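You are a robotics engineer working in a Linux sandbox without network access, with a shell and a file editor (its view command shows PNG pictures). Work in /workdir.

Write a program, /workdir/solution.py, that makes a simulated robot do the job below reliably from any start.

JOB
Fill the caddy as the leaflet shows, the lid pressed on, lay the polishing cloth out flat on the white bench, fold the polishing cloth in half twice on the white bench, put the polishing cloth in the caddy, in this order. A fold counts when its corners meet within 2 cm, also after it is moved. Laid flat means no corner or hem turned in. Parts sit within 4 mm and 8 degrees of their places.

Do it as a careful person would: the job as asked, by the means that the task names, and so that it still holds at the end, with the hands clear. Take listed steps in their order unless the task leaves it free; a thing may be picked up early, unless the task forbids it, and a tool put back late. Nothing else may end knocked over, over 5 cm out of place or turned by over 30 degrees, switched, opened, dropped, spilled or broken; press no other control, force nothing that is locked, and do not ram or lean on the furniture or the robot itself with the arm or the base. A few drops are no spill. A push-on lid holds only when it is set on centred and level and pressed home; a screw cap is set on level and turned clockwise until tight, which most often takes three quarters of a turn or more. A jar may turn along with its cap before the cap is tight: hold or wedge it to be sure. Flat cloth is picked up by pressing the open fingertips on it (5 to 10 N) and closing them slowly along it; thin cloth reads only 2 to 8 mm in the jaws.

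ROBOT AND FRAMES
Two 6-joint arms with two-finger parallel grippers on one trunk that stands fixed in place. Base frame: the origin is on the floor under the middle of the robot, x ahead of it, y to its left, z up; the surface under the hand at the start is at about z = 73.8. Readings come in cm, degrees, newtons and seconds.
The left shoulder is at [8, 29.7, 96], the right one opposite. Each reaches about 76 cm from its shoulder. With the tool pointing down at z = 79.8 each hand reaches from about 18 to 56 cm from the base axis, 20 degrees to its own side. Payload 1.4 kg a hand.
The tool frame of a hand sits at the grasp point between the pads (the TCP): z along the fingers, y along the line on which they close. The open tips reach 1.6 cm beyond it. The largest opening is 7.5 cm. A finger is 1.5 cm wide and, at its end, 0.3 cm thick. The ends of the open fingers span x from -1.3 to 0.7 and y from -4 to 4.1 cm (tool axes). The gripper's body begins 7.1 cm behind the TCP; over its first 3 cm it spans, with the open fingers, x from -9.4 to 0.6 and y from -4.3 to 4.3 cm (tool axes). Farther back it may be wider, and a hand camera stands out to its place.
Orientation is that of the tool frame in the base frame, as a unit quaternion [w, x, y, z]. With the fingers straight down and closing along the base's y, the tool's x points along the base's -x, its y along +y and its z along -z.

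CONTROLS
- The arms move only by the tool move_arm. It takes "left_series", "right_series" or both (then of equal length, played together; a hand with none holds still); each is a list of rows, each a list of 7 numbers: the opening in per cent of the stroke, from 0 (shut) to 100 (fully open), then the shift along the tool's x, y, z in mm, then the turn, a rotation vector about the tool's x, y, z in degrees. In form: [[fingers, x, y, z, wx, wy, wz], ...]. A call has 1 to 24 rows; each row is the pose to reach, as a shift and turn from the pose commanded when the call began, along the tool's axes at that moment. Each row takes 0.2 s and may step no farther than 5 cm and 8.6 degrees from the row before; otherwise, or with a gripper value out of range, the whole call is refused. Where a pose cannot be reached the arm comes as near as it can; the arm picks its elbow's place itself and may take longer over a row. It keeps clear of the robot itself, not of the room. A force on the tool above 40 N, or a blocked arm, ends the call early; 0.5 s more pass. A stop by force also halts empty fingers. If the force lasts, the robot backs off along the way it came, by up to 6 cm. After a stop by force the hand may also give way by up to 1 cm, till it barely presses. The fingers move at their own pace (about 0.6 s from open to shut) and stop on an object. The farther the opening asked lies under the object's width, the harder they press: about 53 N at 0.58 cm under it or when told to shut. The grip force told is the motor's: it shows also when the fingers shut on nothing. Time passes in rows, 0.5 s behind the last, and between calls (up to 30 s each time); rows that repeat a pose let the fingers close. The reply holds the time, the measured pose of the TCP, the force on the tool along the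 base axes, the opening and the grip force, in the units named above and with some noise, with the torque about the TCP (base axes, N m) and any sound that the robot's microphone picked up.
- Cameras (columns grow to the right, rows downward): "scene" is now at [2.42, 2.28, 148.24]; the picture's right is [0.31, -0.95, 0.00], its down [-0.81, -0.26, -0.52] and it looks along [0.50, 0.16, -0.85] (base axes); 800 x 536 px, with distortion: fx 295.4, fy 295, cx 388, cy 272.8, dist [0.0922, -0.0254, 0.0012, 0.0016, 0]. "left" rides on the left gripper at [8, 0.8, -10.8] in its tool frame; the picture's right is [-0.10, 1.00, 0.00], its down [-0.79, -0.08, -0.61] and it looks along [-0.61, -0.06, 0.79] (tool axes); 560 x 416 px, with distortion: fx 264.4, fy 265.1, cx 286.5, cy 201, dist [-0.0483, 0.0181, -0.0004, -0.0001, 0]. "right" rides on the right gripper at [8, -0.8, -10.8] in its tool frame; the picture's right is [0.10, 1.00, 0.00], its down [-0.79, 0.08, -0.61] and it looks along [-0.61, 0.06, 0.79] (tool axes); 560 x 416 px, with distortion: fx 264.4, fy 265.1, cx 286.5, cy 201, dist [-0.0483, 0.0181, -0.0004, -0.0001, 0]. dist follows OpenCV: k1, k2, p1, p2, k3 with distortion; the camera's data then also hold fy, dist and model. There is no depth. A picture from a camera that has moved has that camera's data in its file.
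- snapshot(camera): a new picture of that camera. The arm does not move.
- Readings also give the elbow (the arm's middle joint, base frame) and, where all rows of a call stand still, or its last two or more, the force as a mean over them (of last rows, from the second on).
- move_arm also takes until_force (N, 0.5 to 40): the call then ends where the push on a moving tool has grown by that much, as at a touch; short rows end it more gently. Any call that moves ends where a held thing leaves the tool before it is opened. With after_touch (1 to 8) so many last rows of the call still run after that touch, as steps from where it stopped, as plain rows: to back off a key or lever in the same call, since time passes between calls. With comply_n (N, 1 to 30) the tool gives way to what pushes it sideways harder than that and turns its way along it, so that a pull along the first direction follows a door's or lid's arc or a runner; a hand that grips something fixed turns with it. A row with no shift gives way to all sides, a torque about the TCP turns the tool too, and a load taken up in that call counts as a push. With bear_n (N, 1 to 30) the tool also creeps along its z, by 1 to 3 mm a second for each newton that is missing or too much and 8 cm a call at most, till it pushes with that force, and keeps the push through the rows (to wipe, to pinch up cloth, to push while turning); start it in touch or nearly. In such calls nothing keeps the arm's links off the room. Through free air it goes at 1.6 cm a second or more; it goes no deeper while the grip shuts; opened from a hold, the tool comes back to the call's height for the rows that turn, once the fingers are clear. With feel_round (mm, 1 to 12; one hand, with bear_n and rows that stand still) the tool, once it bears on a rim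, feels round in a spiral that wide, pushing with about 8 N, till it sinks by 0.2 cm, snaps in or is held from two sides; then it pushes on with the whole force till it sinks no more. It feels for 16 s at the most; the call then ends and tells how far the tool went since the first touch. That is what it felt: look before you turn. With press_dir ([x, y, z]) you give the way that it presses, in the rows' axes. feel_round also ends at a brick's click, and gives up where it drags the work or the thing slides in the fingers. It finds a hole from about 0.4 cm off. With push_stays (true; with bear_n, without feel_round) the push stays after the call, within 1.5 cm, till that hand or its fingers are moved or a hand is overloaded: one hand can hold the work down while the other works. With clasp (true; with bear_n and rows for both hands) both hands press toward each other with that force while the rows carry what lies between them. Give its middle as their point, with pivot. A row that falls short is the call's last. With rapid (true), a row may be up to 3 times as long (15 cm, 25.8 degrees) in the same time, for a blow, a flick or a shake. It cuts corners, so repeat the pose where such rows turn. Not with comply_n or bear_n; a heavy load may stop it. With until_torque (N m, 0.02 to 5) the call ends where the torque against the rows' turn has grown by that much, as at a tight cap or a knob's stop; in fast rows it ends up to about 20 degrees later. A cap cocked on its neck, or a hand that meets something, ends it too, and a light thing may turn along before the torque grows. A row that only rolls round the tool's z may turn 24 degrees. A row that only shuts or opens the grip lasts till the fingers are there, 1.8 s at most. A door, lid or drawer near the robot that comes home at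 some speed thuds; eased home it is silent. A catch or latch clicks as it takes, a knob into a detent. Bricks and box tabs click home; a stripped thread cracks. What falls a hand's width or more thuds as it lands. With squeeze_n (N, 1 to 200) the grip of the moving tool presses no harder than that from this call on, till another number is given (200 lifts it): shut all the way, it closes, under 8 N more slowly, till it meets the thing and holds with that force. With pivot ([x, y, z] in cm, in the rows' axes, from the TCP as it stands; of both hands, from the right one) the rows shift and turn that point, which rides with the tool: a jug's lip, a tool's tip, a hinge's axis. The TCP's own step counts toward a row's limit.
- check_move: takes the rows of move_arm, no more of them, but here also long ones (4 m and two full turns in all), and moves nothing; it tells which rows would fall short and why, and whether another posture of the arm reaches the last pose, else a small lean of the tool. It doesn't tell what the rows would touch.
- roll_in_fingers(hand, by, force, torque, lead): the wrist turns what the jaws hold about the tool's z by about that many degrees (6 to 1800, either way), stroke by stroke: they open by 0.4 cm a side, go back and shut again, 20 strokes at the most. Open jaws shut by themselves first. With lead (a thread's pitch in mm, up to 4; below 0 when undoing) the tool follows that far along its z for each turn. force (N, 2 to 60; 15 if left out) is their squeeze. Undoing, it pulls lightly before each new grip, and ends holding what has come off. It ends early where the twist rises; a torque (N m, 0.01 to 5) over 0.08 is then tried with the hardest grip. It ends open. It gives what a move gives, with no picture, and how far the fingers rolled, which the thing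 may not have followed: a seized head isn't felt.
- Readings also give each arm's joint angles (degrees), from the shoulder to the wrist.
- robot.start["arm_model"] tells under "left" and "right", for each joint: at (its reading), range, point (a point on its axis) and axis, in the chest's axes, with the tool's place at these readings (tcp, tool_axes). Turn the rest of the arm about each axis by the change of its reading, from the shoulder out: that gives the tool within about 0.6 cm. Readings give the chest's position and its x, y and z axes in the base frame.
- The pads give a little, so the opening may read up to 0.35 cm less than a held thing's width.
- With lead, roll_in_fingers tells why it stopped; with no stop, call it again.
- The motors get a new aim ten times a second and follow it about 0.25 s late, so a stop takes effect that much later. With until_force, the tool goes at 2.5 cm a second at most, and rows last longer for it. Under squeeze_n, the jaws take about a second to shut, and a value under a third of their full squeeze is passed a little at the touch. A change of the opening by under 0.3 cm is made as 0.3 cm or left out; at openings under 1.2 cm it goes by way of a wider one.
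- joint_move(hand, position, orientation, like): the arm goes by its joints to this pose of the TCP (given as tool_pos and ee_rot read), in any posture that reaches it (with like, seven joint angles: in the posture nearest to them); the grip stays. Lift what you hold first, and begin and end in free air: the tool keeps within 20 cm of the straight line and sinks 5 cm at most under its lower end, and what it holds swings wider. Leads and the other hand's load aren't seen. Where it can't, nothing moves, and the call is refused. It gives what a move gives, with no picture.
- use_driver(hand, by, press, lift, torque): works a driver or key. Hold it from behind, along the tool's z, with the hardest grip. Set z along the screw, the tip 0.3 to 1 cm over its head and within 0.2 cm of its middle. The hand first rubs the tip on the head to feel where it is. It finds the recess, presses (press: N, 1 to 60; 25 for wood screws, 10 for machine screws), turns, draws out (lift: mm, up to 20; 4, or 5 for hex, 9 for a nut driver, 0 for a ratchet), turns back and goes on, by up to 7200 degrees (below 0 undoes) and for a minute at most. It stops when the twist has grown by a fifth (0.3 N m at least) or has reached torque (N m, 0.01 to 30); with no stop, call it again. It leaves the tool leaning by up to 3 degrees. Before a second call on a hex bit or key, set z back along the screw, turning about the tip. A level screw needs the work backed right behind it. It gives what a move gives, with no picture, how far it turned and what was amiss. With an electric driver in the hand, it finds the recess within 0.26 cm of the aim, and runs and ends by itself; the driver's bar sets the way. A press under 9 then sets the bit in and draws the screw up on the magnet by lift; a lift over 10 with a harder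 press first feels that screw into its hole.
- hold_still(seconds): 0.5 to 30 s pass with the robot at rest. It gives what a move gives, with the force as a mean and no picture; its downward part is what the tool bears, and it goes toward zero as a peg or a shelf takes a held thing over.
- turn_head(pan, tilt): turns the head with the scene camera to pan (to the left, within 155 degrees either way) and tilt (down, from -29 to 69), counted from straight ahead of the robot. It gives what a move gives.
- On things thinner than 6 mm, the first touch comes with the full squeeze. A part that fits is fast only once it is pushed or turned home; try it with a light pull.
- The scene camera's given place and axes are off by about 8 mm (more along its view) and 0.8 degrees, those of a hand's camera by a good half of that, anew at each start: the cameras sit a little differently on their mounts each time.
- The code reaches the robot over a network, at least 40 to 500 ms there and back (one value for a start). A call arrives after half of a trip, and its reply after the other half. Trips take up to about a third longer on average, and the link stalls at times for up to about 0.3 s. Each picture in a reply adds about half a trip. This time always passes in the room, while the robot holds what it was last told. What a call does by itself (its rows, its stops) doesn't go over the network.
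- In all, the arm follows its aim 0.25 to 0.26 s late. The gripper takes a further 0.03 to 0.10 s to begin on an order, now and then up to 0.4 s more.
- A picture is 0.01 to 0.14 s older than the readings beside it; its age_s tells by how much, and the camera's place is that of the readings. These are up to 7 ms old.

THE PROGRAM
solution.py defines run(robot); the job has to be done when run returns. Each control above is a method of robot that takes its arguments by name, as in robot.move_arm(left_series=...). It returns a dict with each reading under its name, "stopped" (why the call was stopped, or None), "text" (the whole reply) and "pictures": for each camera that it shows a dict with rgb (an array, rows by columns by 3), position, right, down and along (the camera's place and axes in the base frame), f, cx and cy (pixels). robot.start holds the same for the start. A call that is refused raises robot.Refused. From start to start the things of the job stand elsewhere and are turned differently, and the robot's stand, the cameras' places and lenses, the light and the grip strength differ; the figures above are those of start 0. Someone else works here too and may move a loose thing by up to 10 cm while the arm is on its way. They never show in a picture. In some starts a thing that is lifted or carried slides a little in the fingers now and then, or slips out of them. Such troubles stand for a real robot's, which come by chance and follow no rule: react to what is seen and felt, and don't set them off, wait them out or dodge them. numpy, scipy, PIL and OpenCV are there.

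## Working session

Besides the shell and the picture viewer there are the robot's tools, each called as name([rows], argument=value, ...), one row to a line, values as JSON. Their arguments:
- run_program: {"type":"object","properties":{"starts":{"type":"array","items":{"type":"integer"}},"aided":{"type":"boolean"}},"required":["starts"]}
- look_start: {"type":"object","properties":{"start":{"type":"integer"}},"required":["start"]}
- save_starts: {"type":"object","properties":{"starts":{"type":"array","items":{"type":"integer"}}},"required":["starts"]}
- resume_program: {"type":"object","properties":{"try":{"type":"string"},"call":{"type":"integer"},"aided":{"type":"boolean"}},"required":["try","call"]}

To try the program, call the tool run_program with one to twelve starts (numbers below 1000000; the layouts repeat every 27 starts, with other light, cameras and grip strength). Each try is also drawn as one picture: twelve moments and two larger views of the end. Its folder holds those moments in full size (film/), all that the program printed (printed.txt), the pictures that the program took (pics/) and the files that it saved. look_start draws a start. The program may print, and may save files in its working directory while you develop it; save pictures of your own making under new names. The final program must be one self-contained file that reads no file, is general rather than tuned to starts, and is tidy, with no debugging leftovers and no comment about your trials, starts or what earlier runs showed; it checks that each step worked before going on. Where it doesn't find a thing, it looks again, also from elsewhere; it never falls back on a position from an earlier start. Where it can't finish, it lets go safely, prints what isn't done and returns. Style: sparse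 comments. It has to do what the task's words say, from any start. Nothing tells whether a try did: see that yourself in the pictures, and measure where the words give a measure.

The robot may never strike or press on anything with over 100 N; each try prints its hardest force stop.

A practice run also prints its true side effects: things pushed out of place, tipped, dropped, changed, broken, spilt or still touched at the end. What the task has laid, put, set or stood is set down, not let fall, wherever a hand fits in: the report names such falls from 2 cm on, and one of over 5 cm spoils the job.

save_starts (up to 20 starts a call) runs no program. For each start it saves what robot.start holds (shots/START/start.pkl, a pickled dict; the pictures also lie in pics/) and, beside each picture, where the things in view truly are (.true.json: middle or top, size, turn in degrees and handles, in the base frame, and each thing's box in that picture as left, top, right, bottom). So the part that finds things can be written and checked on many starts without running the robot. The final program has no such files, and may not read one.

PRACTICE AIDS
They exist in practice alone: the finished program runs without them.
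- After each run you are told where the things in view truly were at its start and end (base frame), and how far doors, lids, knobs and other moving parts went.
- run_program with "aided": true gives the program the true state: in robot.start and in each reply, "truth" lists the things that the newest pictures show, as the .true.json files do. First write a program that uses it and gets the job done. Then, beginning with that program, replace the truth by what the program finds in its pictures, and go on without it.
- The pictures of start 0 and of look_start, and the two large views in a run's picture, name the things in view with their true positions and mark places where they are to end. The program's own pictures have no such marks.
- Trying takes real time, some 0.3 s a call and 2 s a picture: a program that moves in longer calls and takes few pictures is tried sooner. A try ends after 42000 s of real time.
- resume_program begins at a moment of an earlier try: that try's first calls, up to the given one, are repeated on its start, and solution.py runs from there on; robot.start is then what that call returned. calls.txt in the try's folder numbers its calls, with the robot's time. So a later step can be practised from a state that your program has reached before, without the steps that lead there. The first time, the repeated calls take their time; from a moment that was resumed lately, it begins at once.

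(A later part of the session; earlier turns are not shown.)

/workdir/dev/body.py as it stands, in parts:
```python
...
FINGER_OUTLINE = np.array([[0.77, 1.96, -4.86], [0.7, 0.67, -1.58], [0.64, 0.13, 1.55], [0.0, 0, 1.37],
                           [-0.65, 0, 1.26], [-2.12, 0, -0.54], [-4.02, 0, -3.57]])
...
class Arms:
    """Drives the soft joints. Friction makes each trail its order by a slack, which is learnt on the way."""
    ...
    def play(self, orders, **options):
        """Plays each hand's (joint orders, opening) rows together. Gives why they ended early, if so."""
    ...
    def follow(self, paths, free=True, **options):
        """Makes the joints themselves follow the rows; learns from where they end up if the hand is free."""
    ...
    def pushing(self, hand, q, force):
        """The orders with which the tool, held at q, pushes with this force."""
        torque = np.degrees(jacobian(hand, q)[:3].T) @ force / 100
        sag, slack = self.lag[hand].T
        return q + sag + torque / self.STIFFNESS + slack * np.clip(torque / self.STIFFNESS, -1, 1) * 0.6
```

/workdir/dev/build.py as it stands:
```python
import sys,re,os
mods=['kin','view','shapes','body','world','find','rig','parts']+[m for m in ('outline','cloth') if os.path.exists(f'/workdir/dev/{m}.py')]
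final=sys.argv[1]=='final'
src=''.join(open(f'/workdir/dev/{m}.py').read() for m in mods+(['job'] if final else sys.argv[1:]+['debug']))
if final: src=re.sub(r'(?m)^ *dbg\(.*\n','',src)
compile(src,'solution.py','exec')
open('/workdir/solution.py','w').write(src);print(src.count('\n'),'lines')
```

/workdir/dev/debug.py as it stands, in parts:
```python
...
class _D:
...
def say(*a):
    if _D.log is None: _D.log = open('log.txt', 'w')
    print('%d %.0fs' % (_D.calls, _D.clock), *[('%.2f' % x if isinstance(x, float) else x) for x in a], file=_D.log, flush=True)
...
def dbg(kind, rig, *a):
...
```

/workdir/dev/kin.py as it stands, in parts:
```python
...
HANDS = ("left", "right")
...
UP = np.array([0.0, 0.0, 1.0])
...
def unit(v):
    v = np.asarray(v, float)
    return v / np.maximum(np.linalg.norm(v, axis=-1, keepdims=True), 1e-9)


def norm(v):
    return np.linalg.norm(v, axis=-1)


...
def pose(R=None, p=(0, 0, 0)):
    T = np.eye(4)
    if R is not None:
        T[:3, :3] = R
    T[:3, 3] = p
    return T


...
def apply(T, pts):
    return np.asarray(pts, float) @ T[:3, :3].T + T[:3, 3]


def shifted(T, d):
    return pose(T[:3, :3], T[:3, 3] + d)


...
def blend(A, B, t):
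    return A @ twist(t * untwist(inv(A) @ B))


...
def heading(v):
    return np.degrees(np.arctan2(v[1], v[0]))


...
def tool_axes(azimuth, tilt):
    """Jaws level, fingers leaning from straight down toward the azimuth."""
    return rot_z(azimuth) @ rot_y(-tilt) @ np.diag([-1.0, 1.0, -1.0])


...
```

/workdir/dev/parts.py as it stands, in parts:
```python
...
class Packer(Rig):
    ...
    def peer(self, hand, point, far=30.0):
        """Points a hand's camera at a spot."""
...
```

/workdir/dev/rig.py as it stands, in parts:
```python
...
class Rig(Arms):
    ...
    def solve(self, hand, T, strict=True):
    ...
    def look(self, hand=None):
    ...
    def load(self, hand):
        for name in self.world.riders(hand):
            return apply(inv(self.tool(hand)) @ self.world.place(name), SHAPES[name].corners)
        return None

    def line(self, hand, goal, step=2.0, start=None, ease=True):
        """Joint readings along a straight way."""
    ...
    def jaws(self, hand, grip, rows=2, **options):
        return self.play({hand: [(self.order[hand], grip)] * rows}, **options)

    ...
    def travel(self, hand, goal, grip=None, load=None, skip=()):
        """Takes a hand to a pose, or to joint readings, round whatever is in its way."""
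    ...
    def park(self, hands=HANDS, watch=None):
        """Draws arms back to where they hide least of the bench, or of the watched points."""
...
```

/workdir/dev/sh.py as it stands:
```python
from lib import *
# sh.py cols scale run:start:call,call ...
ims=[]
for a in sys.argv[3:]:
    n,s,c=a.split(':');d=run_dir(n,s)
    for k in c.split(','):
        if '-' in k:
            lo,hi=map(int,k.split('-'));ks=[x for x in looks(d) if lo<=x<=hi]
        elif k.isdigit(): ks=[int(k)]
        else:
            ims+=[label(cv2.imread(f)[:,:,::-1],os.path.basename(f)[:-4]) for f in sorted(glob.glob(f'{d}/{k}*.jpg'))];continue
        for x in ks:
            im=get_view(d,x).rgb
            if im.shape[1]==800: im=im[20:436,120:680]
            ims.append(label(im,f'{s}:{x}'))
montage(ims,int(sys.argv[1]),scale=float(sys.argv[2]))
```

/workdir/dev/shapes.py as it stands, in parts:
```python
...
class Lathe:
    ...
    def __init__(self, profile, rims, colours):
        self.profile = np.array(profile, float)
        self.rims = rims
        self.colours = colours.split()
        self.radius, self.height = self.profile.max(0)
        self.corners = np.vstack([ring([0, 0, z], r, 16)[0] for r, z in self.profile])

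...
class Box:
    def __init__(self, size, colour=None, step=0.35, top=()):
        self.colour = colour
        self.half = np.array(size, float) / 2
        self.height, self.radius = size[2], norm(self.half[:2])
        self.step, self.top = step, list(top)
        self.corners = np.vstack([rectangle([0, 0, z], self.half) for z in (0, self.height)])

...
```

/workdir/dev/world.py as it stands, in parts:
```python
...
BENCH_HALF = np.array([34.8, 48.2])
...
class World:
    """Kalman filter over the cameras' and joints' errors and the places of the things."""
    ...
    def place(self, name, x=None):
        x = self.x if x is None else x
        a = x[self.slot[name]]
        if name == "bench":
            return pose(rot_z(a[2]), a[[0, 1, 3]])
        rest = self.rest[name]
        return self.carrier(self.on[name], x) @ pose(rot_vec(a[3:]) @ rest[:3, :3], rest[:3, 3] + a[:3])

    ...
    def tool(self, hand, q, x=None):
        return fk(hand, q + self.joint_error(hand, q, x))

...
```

```bash
cd /workdir && cat > dev/lg <<'E'
#!/bin/bash
# lg run start from to [exclude]
d=$(ls -d /workdir/runs/$(printf %03d $1)_start$2* | head -1)
awk -v a=$3 -v b=$4 '$1+0>=a&&$1+0<=b' $d/log.txt | grep -v "${5:-zzzz}" | cut -c1-${6:-130} | tr -s ' '
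E
chmod +x dev/lg; dev/lg 11 3 160 170 'caddy\|route'; echo; dev/lg 11 6 100 106 'caddy\|route'; echo; dev/lg 11 6 160 200 'caddy\|route\|follow' | head -36; grep -h "press\|heard\|calibrate" runs/011*/log.txt | tr -s ' '
```

```text
160 220s follow r n2 [-0. 0.23 -0.28 0.14 -0.3 0.34] 
161 220s obs right cork 0.70 err [-0.71 -0.27 -0.06]
161 220s align cork [ 0.08 0.03 -0.08 -0.21 -0.28 -0.39]
162 222s follow r n2 [-0.12 -0.04 0.09 -0.39 0.09 0.11] 
163 222s obs right cork 0.73 err [-0.61 -0.37 0.11]
163 222s align cork [-0.02 0.04 -0.12 0.16 0.08 -0.2 ]
164 224s follow r n4 [-0.01 -0.57 0.28 0.09 -0.04 0.19] 
165 224s obs right cork 0.71 err [-0.87 -0.32 -0.2 ]
165 224s align cork in [ 0.03 0.1 2.09 0.37 -0.16 -0.27]
166 227s follow r n7 [-0.17 -2.17 -0.98 2.83 1.02 -0.3 ] 
167 229s follow r n8 [-0.14 -2.66 -1.11 3.4 0.86 -0.19] 
169 233s follow r n6 [-0.02 0.05 0.71 -0.5 0. 0.14] 
170 233s obs right cork 0.47 err [-0.65 0.21 -0.8 ]
170 233s align cork seated [0. 0. 0. 0. 0. 0.]
170 233s STAGE cork

100 141s follow r n10 [ 0.16 -0.01 1.87 -0.74 -0.22 0.13] 
101 142s follow r n3 [ 0.08 0.23 -0.34 1.42 0.21 -0.23] 
102 144s follow r n3 [ 0.08 -0.12 0.9 0.23 -0.16 0.04] 
102 144s at grasp [-0.35 -0.29 -0.28] [5.6, 5.1, -1.5]
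104 146s follow r n3 [-0.16 -0.5 1.92 -0.25 0.07 -0.09] 
105 146s obs right flask 0.55 err [-0.73 0.19 0.41]
105 146s obs right flask 0.47 err [-0.73 0.19 0.41]
105 146s SLIP the flask has slipped
106 148s follow r n4 [-0.14 0.98 -0.88 0.61 0. 0.03] 

161 230s obs right cork 0.81 err [-1.02 0.43 0.41]
164 237s obs right cork 0.73 err [-0.45 0. 0.37]
166 239s obs right cork 0.76 err [-0.39 0.01 0.37]
166 239s align cork [-0.22 -0.01 0.13 0.11 -0.01 0.23]
168 240s obs right cork 0.78 err [-0.47 0.09 0.38]
168 240s align cork [-0.07 -0.09 0.16 -0.5 0.02 0.32]
170 242s obs right cork 0.79 err [-0.44 0.09 0.41]
170 242s align cork [0.04 0.14 0.06 0.11 0.06 0.28]
172 243s obs right cork 0.81 err [-0.4 0.02 0.54]
172 243s align cork [ 0.08 -0.02 -0.11 0.07 0.02 -0.05]
174 245s obs right cork 0.81 err [-0.44 0.1 0.28]
174 245s align cork in [ 0.14 0.14 2.36 0.47 -0.11 0.11]
177 248s obs right cork 0.65 err [-0.41 0.12 0.48]
179 250s obs right cork 0.83 err [-0.46 0.02 0.34]
179 250s align cork [ 0.11 -0.22 -0.27 -0.41 0.07 -0.11]
181 251s obs right cork 0.81 err [-0.32 0.17 0.48]
181 251s align cork [ 0.12 0. -0.09 0.03 -0.19 -0.27]
183 252s obs right cork 0.81 err [-0.42 0.22 0.42]
183 252s align cork [ 0.19 0.11 0.29 0.22 -0.04 0.42]
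185 254s obs right cork 0.81 err [-0.31 0.11 0.43]
185 254s align cork [ 0.17 0.04 -0.11 0.25 -0.36 0.08]
187 255s obs right cork 0.79 err [-0.36 0.24 0.3 ]
187 255s align cork [ 0.13 0.15 0.11 0.36 -0.17 -0.38]
189 257s obs right cork 0.90 err [-0.36 0.22 0.35]
189 257s align cork [ 0.1 0.02 0.04 0.09 0.04 -0.1 ]
191 258s obs right cork 0.90 err [-0.31 0.17 0.22]
191 258s align cork in [ 0.13 0.07 2.36 0.28 -0.14 -0.01]
194 261s obs right cork 0.84 err [-0.28 0.2 0.45]
196 263s obs right cork 0.90 err [-0.3 0.16 0.32]
196 263s align cork [ 0.05 -0. 0.02 0.31 -0.04 -0.03]
198 265s obs right cork 0.96 err [-0.29 0.2 0.33]
198 265s align cork in [ 0.02 -0.15 2.24 -0.28 0.06 -0.21]
9 15s calibrate left 0.7399449 [ 1.11 -0.29 0.05 1.64 0.73 -2.2 ]
11 18s calibrate left 0.7737725 [ 1.3 -0.53 0.16 1.86 0.47 -1.87]
14 26s calibrate right 0.8552581 [-0.31 0.5 -0.61 1.3 0.35 1.61]
16 29s calibrate right 0.90287787 [-0.31 1.07 -1.6 1.97 0.44 1.58]
58 82s press 4 [ 49.75 -23.89 79.7 ] 5.74 [-1.2, -0.4, 5.5]
59 83s press 10 [ 49.66 -23.9 79.17] 5.74 [-1.1, -0.3, 12.7]
60 85s press 16 [ 49.55 -23.84 79. ] 5.74 [-1.8, 0.2, 18.5]
61 86s press 22 [ 49.34 -23.69 78.72] 5.74 [-3.7, -0.8, 22.6]
62 88s press 28 [ 48.93 -23.86 78.02] 5.74 [-3.0, -0.3, 26.0]
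69 99s press 8 [ 49.14 -24.05 79.63] 0.00 [-3.1, -1.1, 8.3]
70 101s press 16 [ 49.3 -23.84 79.35] 0.00 [1.4, -0.7, 13.3]
71 102s ! move_arm {'heard': 'snap'}
71 102s press 24 [ 49.17 -24.01 78.85] 0.00 [-1.6, 0.4, 19.8]
9 14s calibrate left 0.8309953 [ 0.18 -0.47 0.99 -0.1 -0.05 2.73]
11 17s calibrate left 0.7143391 [ 0.44 -1.41 2.23 -0.64 -0.29 3.34]
14 24s calibrate right 0.8164686 [ 0.76 0.69 -0.52 1.33 -1.63 -1.35]
16 27s calibrate right 0.9108176 [ 0.99 1.05 -0.99 1.58 -1.72 -1.25]
68 99s press 4 [ 52.11 -32.95 81.15] 5.86 [-5.0, 0.7, 2.8]
69 100s press 10 [ 52.07 -32.98 80.96] 5.86 [-11.8, 2.4, 9.3]
70 101s ! move_arm {'heard': 'snap'}
70 101s press 16 [ 52.11 -32.96 80.71] 5.86 [-11.5, 1.2, 14.9]
10 14s calibrate left 0.7815504 [0.81 2.12 0.19 3.59 1.03 0.32]
12 16s calibrate left 0.84488016 [ 1.06 2.73 -0.95 4.48 0.83 0.52]
15 24s calibrate right 0.8827981 [-0.01 0.02 1.05 -0.42 0.45 3.03]
17 27s calibrate right 0.854562 [ 0.28 -0.42 1.92 -0.79 0.45 3.25]
101 148s press 4 [ 63.79 -16.58 81.33] 5.85 [3.1, 0.5, 4.3]
102 149s press 10 [ 63.75 -16.55 81.12] 5.85 [-1.6, -0.7, 11.4]
103 150s ! move_arm {'heard': 'snap'}
103 150s press 16 [ 63.62 -16.47 80.85] 5.85 [-1.2, -0.5, 18.3]
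```

```bash
cd /workdir && python dev/sh.py 4 .65 11:3:165-170 11:6:o105 11:6:170-173 11:6:90-93
```

```text
(no output)
```

View /workdir/v/a.png

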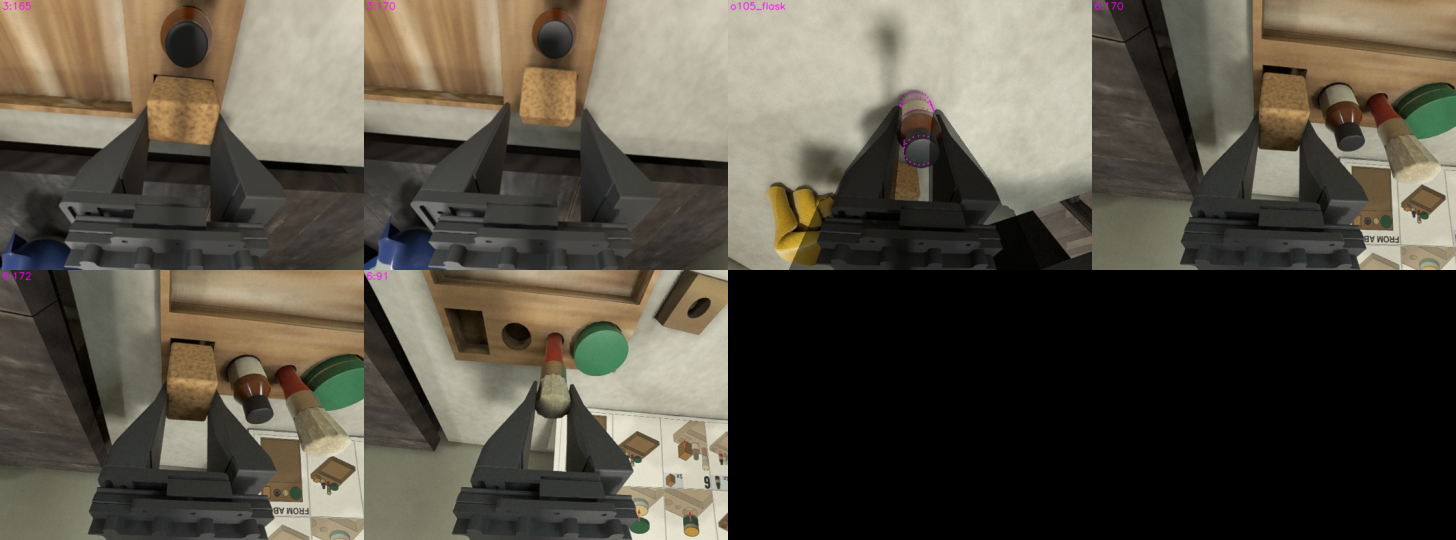

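```bash
cd /workdir && cat > dev/mkstate.py <<'E'
import sys,pickle,base64,zlib,glob,numpy as np
# mkstate run:start:stage ...  -> dev/state.py
S=[]
for a in sys.argv[1:]:
    n,s,st=a.split(':');d=glob.glob(f'/workdir/runs/{int(n):03d}_start{s}*')[0]
    S.append(pickle.load(open(f'{d}/state_{st}.pkl','rb')))
open('/workdir/dev/state.py','w').write('''

import pickle, base64, zlib
_STATES = %r
def restore(cls, robot):
    rig = cls.__new__(cls); Arms.__init__(rig, robot); q = dict(rig.q)
    s = min(pickle.loads(zlib.decompress(base64.b64decode(_STATES))), key=lambda s: sum(norm(s['q'][h] - q[h]) for h in HANDS))
    w = World.__new__(World); w.__dict__.update(s.pop('world')); rig.__dict__.update(s); rig.world = w; rig.q = w.q = q
    return rig
''' % base64.b64encode(zlib.compress(pickle.dumps(S))))
E
python dev/mkstate.py 11:6:filled 11:3:filled 11:7:filled
cat > dev/x0.py <<'E'


class X(Packer):
    def tips_at(self, point, R):
        tips = FINGER_OUTLINE[2:5] * [1, 0, 1] @ R.T
        w = np.exp(-(tips[:, 2] - tips[:, 2].min()) / 0.25)
        return pose(R, point - np.r_[(w @ tips / w.sum())[:2], tips[:, 2].min()])
    def touch(self, goals, force):
        self.follow({h: [(q, self.grip[h]) for q in self.line(h, shifted(T, UP * 0.8), 1.5)] for h, T in goals.items()}, free=False)
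        self.follow({h: [(q, self.grip[h]) for q in self.line(h, shifted(T, UP * 0.0), 0.5)] for h, T in goals.items()}, free=False)
        at = {h: self.solve(h, T, False) for h, T in goals.items()}
        for k in range(3):
            self.play({h: [(self.pushing(h, at[h], -UP * force), self.grip[h])] * 2 for h in goals})
            sunk = {h: self.world.tool(h, at[h])[2, 3] - self.tool(h)[2, 3] for h in goals}
            for h, T in goals.items(): dbg("at", self, h, "touch", T)
            if max(sunk.values()) < 0.2: break
            at = {h: self.solve(h, shifted(T, UP * (self.tool(h)[2, 3] - T[2, 3])), False) for h, T in goals.items()}
    def pinch(self, goals, opening, force=7, squeeze=7):
        for h, T in goals.items(): self.travel(h, shifted(T, UP * 6), opening)
        self.touch(goals, force)
        for h in goals: self.look(h)
        self.play({h: [(self.order[h], 0.0)] * 2 for h in goals}, squeeze_n=squeeze)
        for h in goals: dbg("say", self, h, "shut")
        self.play({h: [(self.order[h], 0.0)] * 2 for h in goals}, squeeze_n=200)
        for h in goals: dbg("say", self, h, "shut"); self.look(h)
    def carry(self, goals, step=2.0):
        n = max(len(self.line(h, T, step, ease=False)) for h, T in goals.items())
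        return self.follow({h: [(self.solve(h, blend(self.tool(h), T, t), False), self.grip[h]) for t in np.linspace(0, 1, n + 1)[1:]] for h, T in goals.items()}, free=False)
    def true(self):
        self.look(); c = _D.truth['polishing cloth']; P = np.array(c['own_corners'])
        say('CLOTH', c['lies_open'], (P - UP * self.world.level).round(1).tolist(), norm(P - np.roll(P, -1, 0)), c['top_z'] - self.world.level)
        return P + self.bias(), np.array(c['centre']) + self.bias()
    def bias(self):
        return apply(self.world.place('caddy'), UP * 1.5) - _D.truth['caddy']['centre']
    def B(self, depth, left, z=0):
        return apply(self.bench, [depth - BENCH_HALF[0], BENCH_HALF[1] - left, z])
E
cat > dev/x1.py <<'E'
def run(robot):
    r = restore(X, robot); r.heap = r.heap[:0]
    P, c = r.true(); z = r.world.level; h = 'left'
    r.peer(h, c, 24); r.look(h)
    p = P[3] + unit(c - P[3]) * 2.5; p[2] = z
    az = heading(c - P[3])
    T = r.tips_at(p, tool_axes(az, -10))
    r.pinch({h: T}, 3.0)
    r.carry({h: shifted(T, UP * 6)}); r.look(h); dbg("say", r, h, "up")
    r.carry({h: pose(tool_axes(-25, 45), r.B(16, 20, 46))})
    r.travel('right', pose(tool_axes(60, 25), r.B(10, 52, 24)))
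    r.look('right'); r.true()
    r.park(['right'])
    r.carry({h: pose(tool_axes(-10, 45), r.B(17, 10, 42))})
    r.carry({h: pose(tool_axes(-45, 25), r.B(17, 46, 6))})
    r.carry({h: pose(tool_axes(-45, 25), r.B(17, 53, 3))})
    r.jaws(h, 4.0); r.carry({h: shifted(r.tool(h), UP * 8)})
    r.park(); P, c = r.true()
    r.peer(h, c, 28); r.look(h); r.park()
    dbg("stage", r, "a")
E
python dev/build.py state x0 x1
```

```text
1813 lines
```

resume_program(try="011_start3", call=172, aided=true)

```text
start 3: the program ran to its end; ended at 294 s after 29 calls; force stops 0; side effects: none; picture: runs/012_start3/film.png
truly, at the start (base frame, cm): caddy middle [38.9, -30.1, 74.5], turned -96.0 degrees; beeswax tin middle [38.7, -8.6, 75.2], turned 177.0 degrees; round wax brush middle [37.3, -0.1, 78.5], turned -103.0 degrees; small oil flask middle [54.3, -4.5, 77.2], turned -39.0 degrees; cork block middle [45.6, -13.1, 75.4], turned -171.0 degrees; tin lid middle [63.9, 1.7, 73.6], turned 84.0 degrees; polishing cloth middle [48.8, 32.1, 75.2], its own corners [[54.7, 28.9, 73.1], [58.0, 35.3, 74.0], [48.8, 36.9, 77.3], [39.2, 24.1, 73.2]], 19% lying open; white bench top [60.6, -2.1, 73.0], turned -96.0 degrees; caddy top [34.9, -29.7, 73.6], turned -96.0 degrees; brush stand middle [52.3, -14.2, 74.2], turned -96.0 degrees
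truly, at the end (base frame, cm): caddy middle [38.9, -30.1, 74.5], turned -96.0 degrees; beeswax tin middle [50.5, -24.0, 75.8], turned 163.0 degrees; round wax brush middle [49.8, -29.1, 79.1], turned -139.0 degrees; small oil flask middle [49.3, -33.6, 77.8], turned -13.0 degrees; cork block middle [48.8, -39.4, 77.0], turned 84.0 degrees; tin lid middle [50.5, -24.0, 77.7], turned 78.0 degrees; polishing cloth middle [48.2, 3.1, 74.2], its own corners [[51.1, 21.0, 73.1], [50.4, 4.1, 73.2], [44.1, -5.0, 73.1], [42.7, 5.7, 73.1]], 31% lying open; white bench top [60.6, -2.1, 73.0], turned -96.0 degrees; caddy top [34.9, -29.7, 73.6], turned -96.0 degrees
a@29 real 104s
```

```bash
cd /workdir && dev/lg 12 3 0 99 'route\|follow' 220; python dev/sh.py 4 .7 12:3:2-99
```

```text
1 237s CLOTH 0.19 [[54.7, 28.9, -0.1], [58.0, 35.3, 0.8], [48.8, 36.9, 4.1], [39.2, 24.1, -0.0]] [ 7.26 9.9 16.52 16.23] 6.08
7 248s at touch [0.18 0.2 0.13] [3.6, 0.3, 10.0]
9 250s shut [40.53 25.94 74.77] 0.67 [2.1, 1.4, 9.1]
10 252s shut [40.53 25.94 74.77] 0.67 [2.6, 0.9, 8.2]
13 254s up [40.52 25.76 80.36] 0.00 [0.8, 1.2, -3.2]
17 263s CLOTH 0.13 [[51.4, 31.3, 19.5], [52.0, 23.7, 26.6], [47.3, 29.2, 46.6], [43.8, 27.0, 32.7]] [10.42 21.27 14.5 15.83] 52.48
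26 286s CLOTH 0.31 [[51.1, 21.0, -0.1], [50.4, 4.1, -0.0], [44.1, -5.0, -0.1], [42.7, 5.7, -0.1]] [16.91 11.07 10.79 17.45] 3.98
29 294s STAGE a
```

View /workdir/v/a.png

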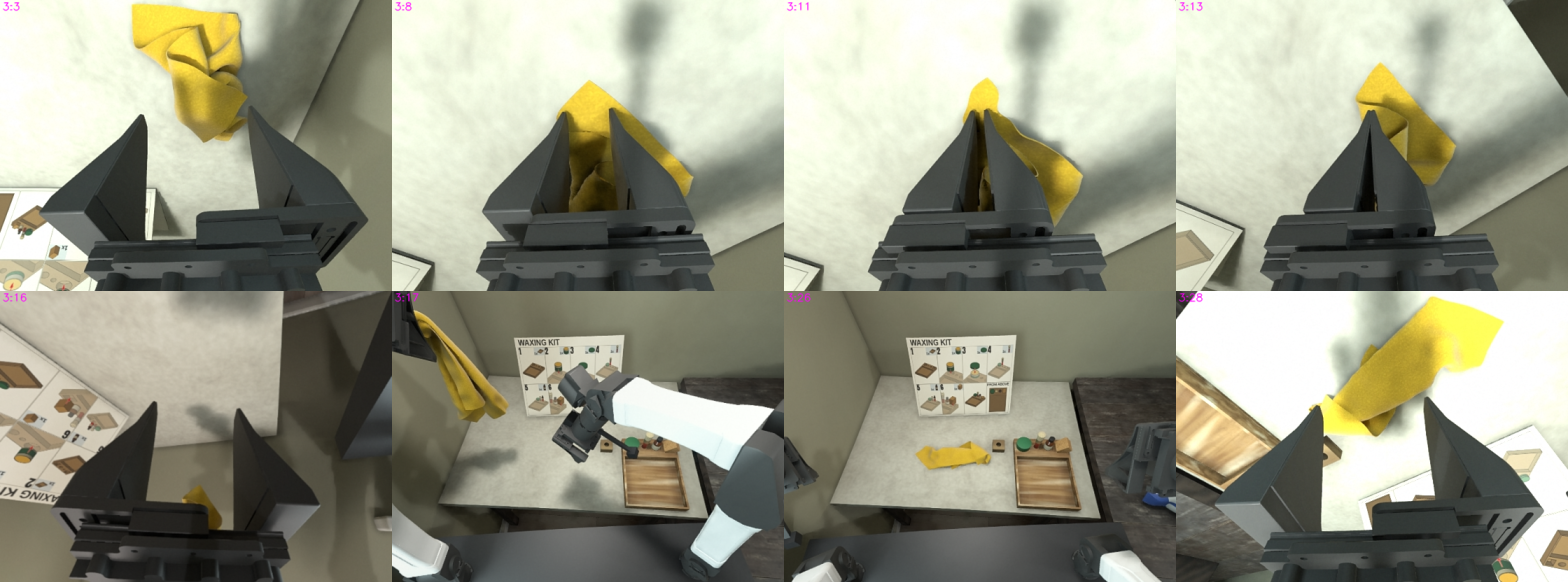

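```bash
cd /workdir && ls && ls dev && wc -l dev/*.py && cat dev/kin.py dev/view.py
```

```text
dev
pics
runs
shots
solution.py
start0
v
arm0.py
body.py
build.py
cal1.py
cal2.py
cal3.py
cal3b.py
cal4.py
cal5.py
debug.py
e1.py
e2.py
e3.py
find.py
k0.py
kin.py
lg
lib.py
mkstate.py
p1.py
parts.py
rig.py
sh.py
shapes.py
state.py
t1.py
t2.py
t3.py
t4.py
t5.py
t6.py
t7.py
t8.py
t9.py
truth.py
util.py
view.py
world.py
x0.py
x1.py
    94 dev/arm0.py
   151 dev/body.py
     7 dev/build.py
    44 dev/cal1.py
    24 dev/cal2.py
    35 dev/cal3.py
    23 dev/cal3b.py
    51 dev/cal4.py
    20 dev/cal5.py
    68 dev/debug.py
    25 dev/e1.py
    39 dev/e2.py
     8 dev/e3.py
   174 dev/find.py
    20 dev/k0.py
   157 dev/kin.py
    35 dev/lib.py
    16 dev/mkstate.py
    13 dev/p1.py
   460 dev/parts.py
   239 dev/rig.py
    16 dev/sh.py
   256 dev/shapes.py
     9 dev/state.py
    48 dev/t1.py
    28 dev/t2.py
    21 dev/t3.py
    27 dev/t4.py
    16 dev/t5.py
    28 dev/t6.py
    11 dev/t7.py
    25 dev/t8.py
    17 dev/t9.py
     7 dev/truth.py
    15 dev/util.py
    64 dev/view.py
   179 dev/world.py
    36 dev/x0.py
    20 dev/x1.py
  2526 total
import numpy as np
import cv2
from scipy import ndimage, optimize, spatial
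from scipy.spatial.transform import Rotation

HANDS = ("left", "right")
SIDE = {"left": 1.0, "right": -1.0}
OTHER = {"left": "right", "right": "left"}
UP = np.array([0.0, 0.0, 1.0])


# ---------------------------------------------------------------- geometry

def unit(v):
    v = np.asarray(v, float)
    return v / np.maximum(np.linalg.norm(v, axis=-1, keepdims=True), 1e-9)


def norm(v):
    return np.linalg.norm(v, axis=-1)


def rot_x(a):
    c, s = np.cos(np.radians(a)), np.sin(np.radians(a))
    return np.array([[1, 0, 0], [0, c, -s], [0, s, c]])


def rot_y(a):
    c, s = np.cos(np.radians(a)), np.sin(np.radians(a))
    return np.array([[c, 0, s], [0, 1, 0], [-s, 0, c]])


def rot_z(a):
    c, s = np.cos(np.radians(a)), np.sin(np.radians(a))
    return np.array([[c, -s, 0], [s, c, 0], [0, 0, 1]])


def rot_vec(v):
    return cv2.Rodrigues(np.radians(np.asarray(v, float)))[0]


def turn_of(R):
    return np.degrees(Rotation.from_matrix(R).as_rotvec())


def pose(R=None, p=(0, 0, 0)):
    T = np.eye(4)
    if R is not None:
        T[:3, :3] = R
    T[:3, 3] = p
    return T


def inv(T):
    return pose(T[:3, :3].T, -T[:3, :3].T @ T[:3, 3])


def apply(T, pts):
    return np.asarray(pts, float) @ T[:3, :3].T + T[:3, 3]


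def shifted(T, d):
    return pose(T[:3, :3], T[:3, 3] + d)


def twist(v):
    return pose(rot_vec(v[3:]), v[:3])


def untwist(T):
    return np.r_[T[:3, 3], turn_of(T[:3, :3])]


def blend(A, B, t):
    return A @ twist(t * untwist(inv(A) @ B))


def wrap(a, period=360.0):
    return (a + period / 2) % period - period / 2


def heading(v):
    return np.degrees(np.arctan2(v[1], v[0]))


def toward(a):
    return np.array([np.cos(np.radians(a)), np.sin(np.radians(a)), 0.0])


def tool_axes(azimuth, tilt):
    """Jaws level, fingers leaning from straight down toward the azimuth."""
    return rot_z(azimuth) @ rot_y(-tilt) @ np.diag([-1.0, 1.0, -1.0])


# ---------------------------------------------------------------- arm model

SHOULDER_OUT, UPPER_ARM, WRIST_LINK = 2.0, 26.4, 7.4
FOREARM = np.array([24.5, 0.0, 6.0])
WRIST_TO_TCP = np.array([4.4, 0.0, 16.63])
TOOL_AT_ZERO = np.array([[0.0, 0, 1], [0, 1, 0], [-1, 0, 0]])
JOINT_MIN = np.array([-145.0, -52, 16, -87, -86, -116])
JOINT_MAX = np.array([145.0, 116, 172, 87, 86, 116])


def arm_root(hand):
    return np.array([6.0, 30.0 * SIDE[hand], 96.0])


def chain(hand, q):
    """Tool pose and the points shoulder, elbow, forearm's end, wrist."""
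    R = rot_z(q[0])
    shoulder = arm_root(hand) + R[:, 0] * SHOULDER_OUT
    R = R @ rot_y(q[1])
    elbow = shoulder + R[:, 2] * UPPER_ARM
    R = R @ rot_y(q[2] - 90)
    fore = elbow + R @ FOREARM
    R = R @ rot_y(q[3])
    wrist = fore + R[:, 0] * WRIST_LINK
    R = R @ rot_z(q[4]) @ rot_x(q[5]) @ TOOL_AT_ZERO
    return pose(R, wrist + R @ WRIST_TO_TCP), np.array([shoulder, elbow, fore, wrist])


def fk(hand, q):
    return chain(hand, q)[0]


def ik(hand, T, strict=True):
    R = T[:3, :3]
    w = T[:3, 3] - R @ WRIST_TO_TCP - arm_root(hand)
    q1 = heading(w)
    M = rot_z(-q1) @ R @ TOOL_AT_ZERO.T
    q5 = np.degrees(np.arcsin(np.clip(M[1, 0], -1, 1)))
    pitch = np.degrees(np.arctan2(-M[2, 0], M[0, 0]))
    q6 = np.degrees(np.arctan2(-M[1, 2], M[1, 1]))
    out = np.hypot(w[0], w[1]) - SHOULDER_OUT - WRIST_LINK * np.cos(np.radians(pitch))
    up = w[2] + WRIST_LINK * np.sin(np.radians(pitch))
    a, b = UPPER_ARM, norm(FOREARM)
    c = (out * out + up * up - a * a - b * b) / (2 * a * b)
    if strict and abs(c) > 1:
        return None
    bend = np.arccos(np.clip(c, -1, 1))
    q2 = np.degrees(np.arctan2(out, up) - np.arctan2(b * np.sin(bend), a + b * np.cos(bend)))
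    q3 = np.degrees(bend + np.arctan2(FOREARM[2], FOREARM[0]))
    q = np.array([q1, q2, q3, wrap(pitch + 90 - q2 - q3), q5, q6])
    if strict and ((q < JOINT_MIN) | (q > JOINT_MAX)).any():
        return None
    return q


def jacobian(hand, q):
    """Shift (cm) and turn (degrees) of the tool in base axes for each degree of a joint."""
    T, (shoulder, elbow, fore, wrist) = chain(hand, q)
    plane = rot_z(q[0])
    axes = np.array([UP, plane[:, 1], plane[:, 1], plane[:, 1],
                     (plane @ rot_y(q[1] + q[2] + q[3] - 90))[:, 2], T[:3, 2]])
    at = np.array([arm_root(hand), shoulder, elbow, fore, wrist, wrist])
    return np.vstack([np.radians(np.cross(axes, T[:3, 3] - at)).T, axes.T])


# ---------------------------------------------------------------- pictures

class View:
    """A picture with its camera; T takes camera axes to the frame in use."""

    def __init__(self, picture):
        self.rgb = np.asarray(picture["rgb"])
        self.height, self.width = self.rgb.shape[:2]
        self.focal = np.array([picture["f"], picture.get("fy", picture["f"])])
        self.centre = np.array([picture["cx"], picture["cy"]])
        self.dist = np.asarray(picture.get("dist", np.zeros(5)), float)
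        u, _, vt = np.linalg.svd(np.column_stack([picture[k] for k in ("right", "down", "along")]))
        self.told = pose(u @ vt, picture["position"])
        self.T = self.told.copy()
        self.clear = np.ones((self.height, self.width), bool)
        self.smooth = cv2.GaussianBlur(self.rgb.astype(np.float32), (0, 0), 0.6)

    def pixels(self, local):
        xy = local[..., :2] / np.maximum(local[..., 2:], 0.05)
        x, y = xy[..., 0], xy[..., 1]
        k1, k2, p1, p2, k3 = self.dist
        r2 = np.minimum(x * x + y * y, 2.6)
        bent = xy * (1 + r2 * (k1 + r2 * (k2 + r2 * k3)))[..., None]
        x, y = np.clip(x, -2, 2), np.clip(y, -2, 2)
        bent += np.stack([2 * p1 * x * y + p2 * (r2 + 2 * x * x), p1 * (r2 + 2 * y * y) + 2 * p2 * x * y], -1)
        return bent * self.focal + self.centre

    def project(self, points):
        return self.pixels(apply(inv(self.T), points))

    def rays(self, px):
        K = np.array([[self.focal[0], 0, self.centre[0]], [0, self.focal[1], self.centre[1]], [0, 0, 1]])
        px = np.asarray(px, float)
        xy = cv2.undistortPoints(px.reshape(-1, 1, 2), K, self.dist).reshape(px.shape)
        return np.concatenate([xy, np.ones_like(xy[..., :1])], -1) @ self.T[:3, :3].T

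    def at_height(self, px, z):
        d = self.rays(px)
        return self.T[:3, 3] + d * ((z - self.T[2, 3]) / np.minimum(d[..., 2:], -1e-3))

    def shows(self, px):
        c = np.round(px).astype(int)
        inside = (c[..., 0] > 2) & (c[..., 0] < self.width - 3) & (c[..., 1] > 2) & (c[..., 1] < self.height - 3)
        return inside & self.clear[np.clip(c[..., 1], 0, self.height - 1), np.clip(c[..., 0], 0, self.width - 1)]

    def hull(self, local, margin=0):
        """Mask of the convex body whose points are given in camera axes."""
        mask = np.zeros((self.height, self.width), np.uint8)
        local = local[local[:, 2] > 0.5]
        if len(local) > 2:
            rim = cv2.convexHull(np.round(np.clip(self.pixels(local), -9000, 9000)).astype(np.int32))
            cv2.fillConvexPoly(mask, rim, 1)
            if margin:
                cv2.polylines(mask, [rim], True, int(margin > 0), 2 * abs(int(margin)))
        return mask > 0


def sample(image, px):
    px = np.asarray(px, np.float32)
    flat = px.reshape(len(px), -1, 2)
    out = cv2.remap(image, flat, None, cv2.INTER_LINEAR, borderMode=cv2.BORDER_REPLICATE)
    return out.reshape(px.shape[:-1] + image.shape[2:])
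```

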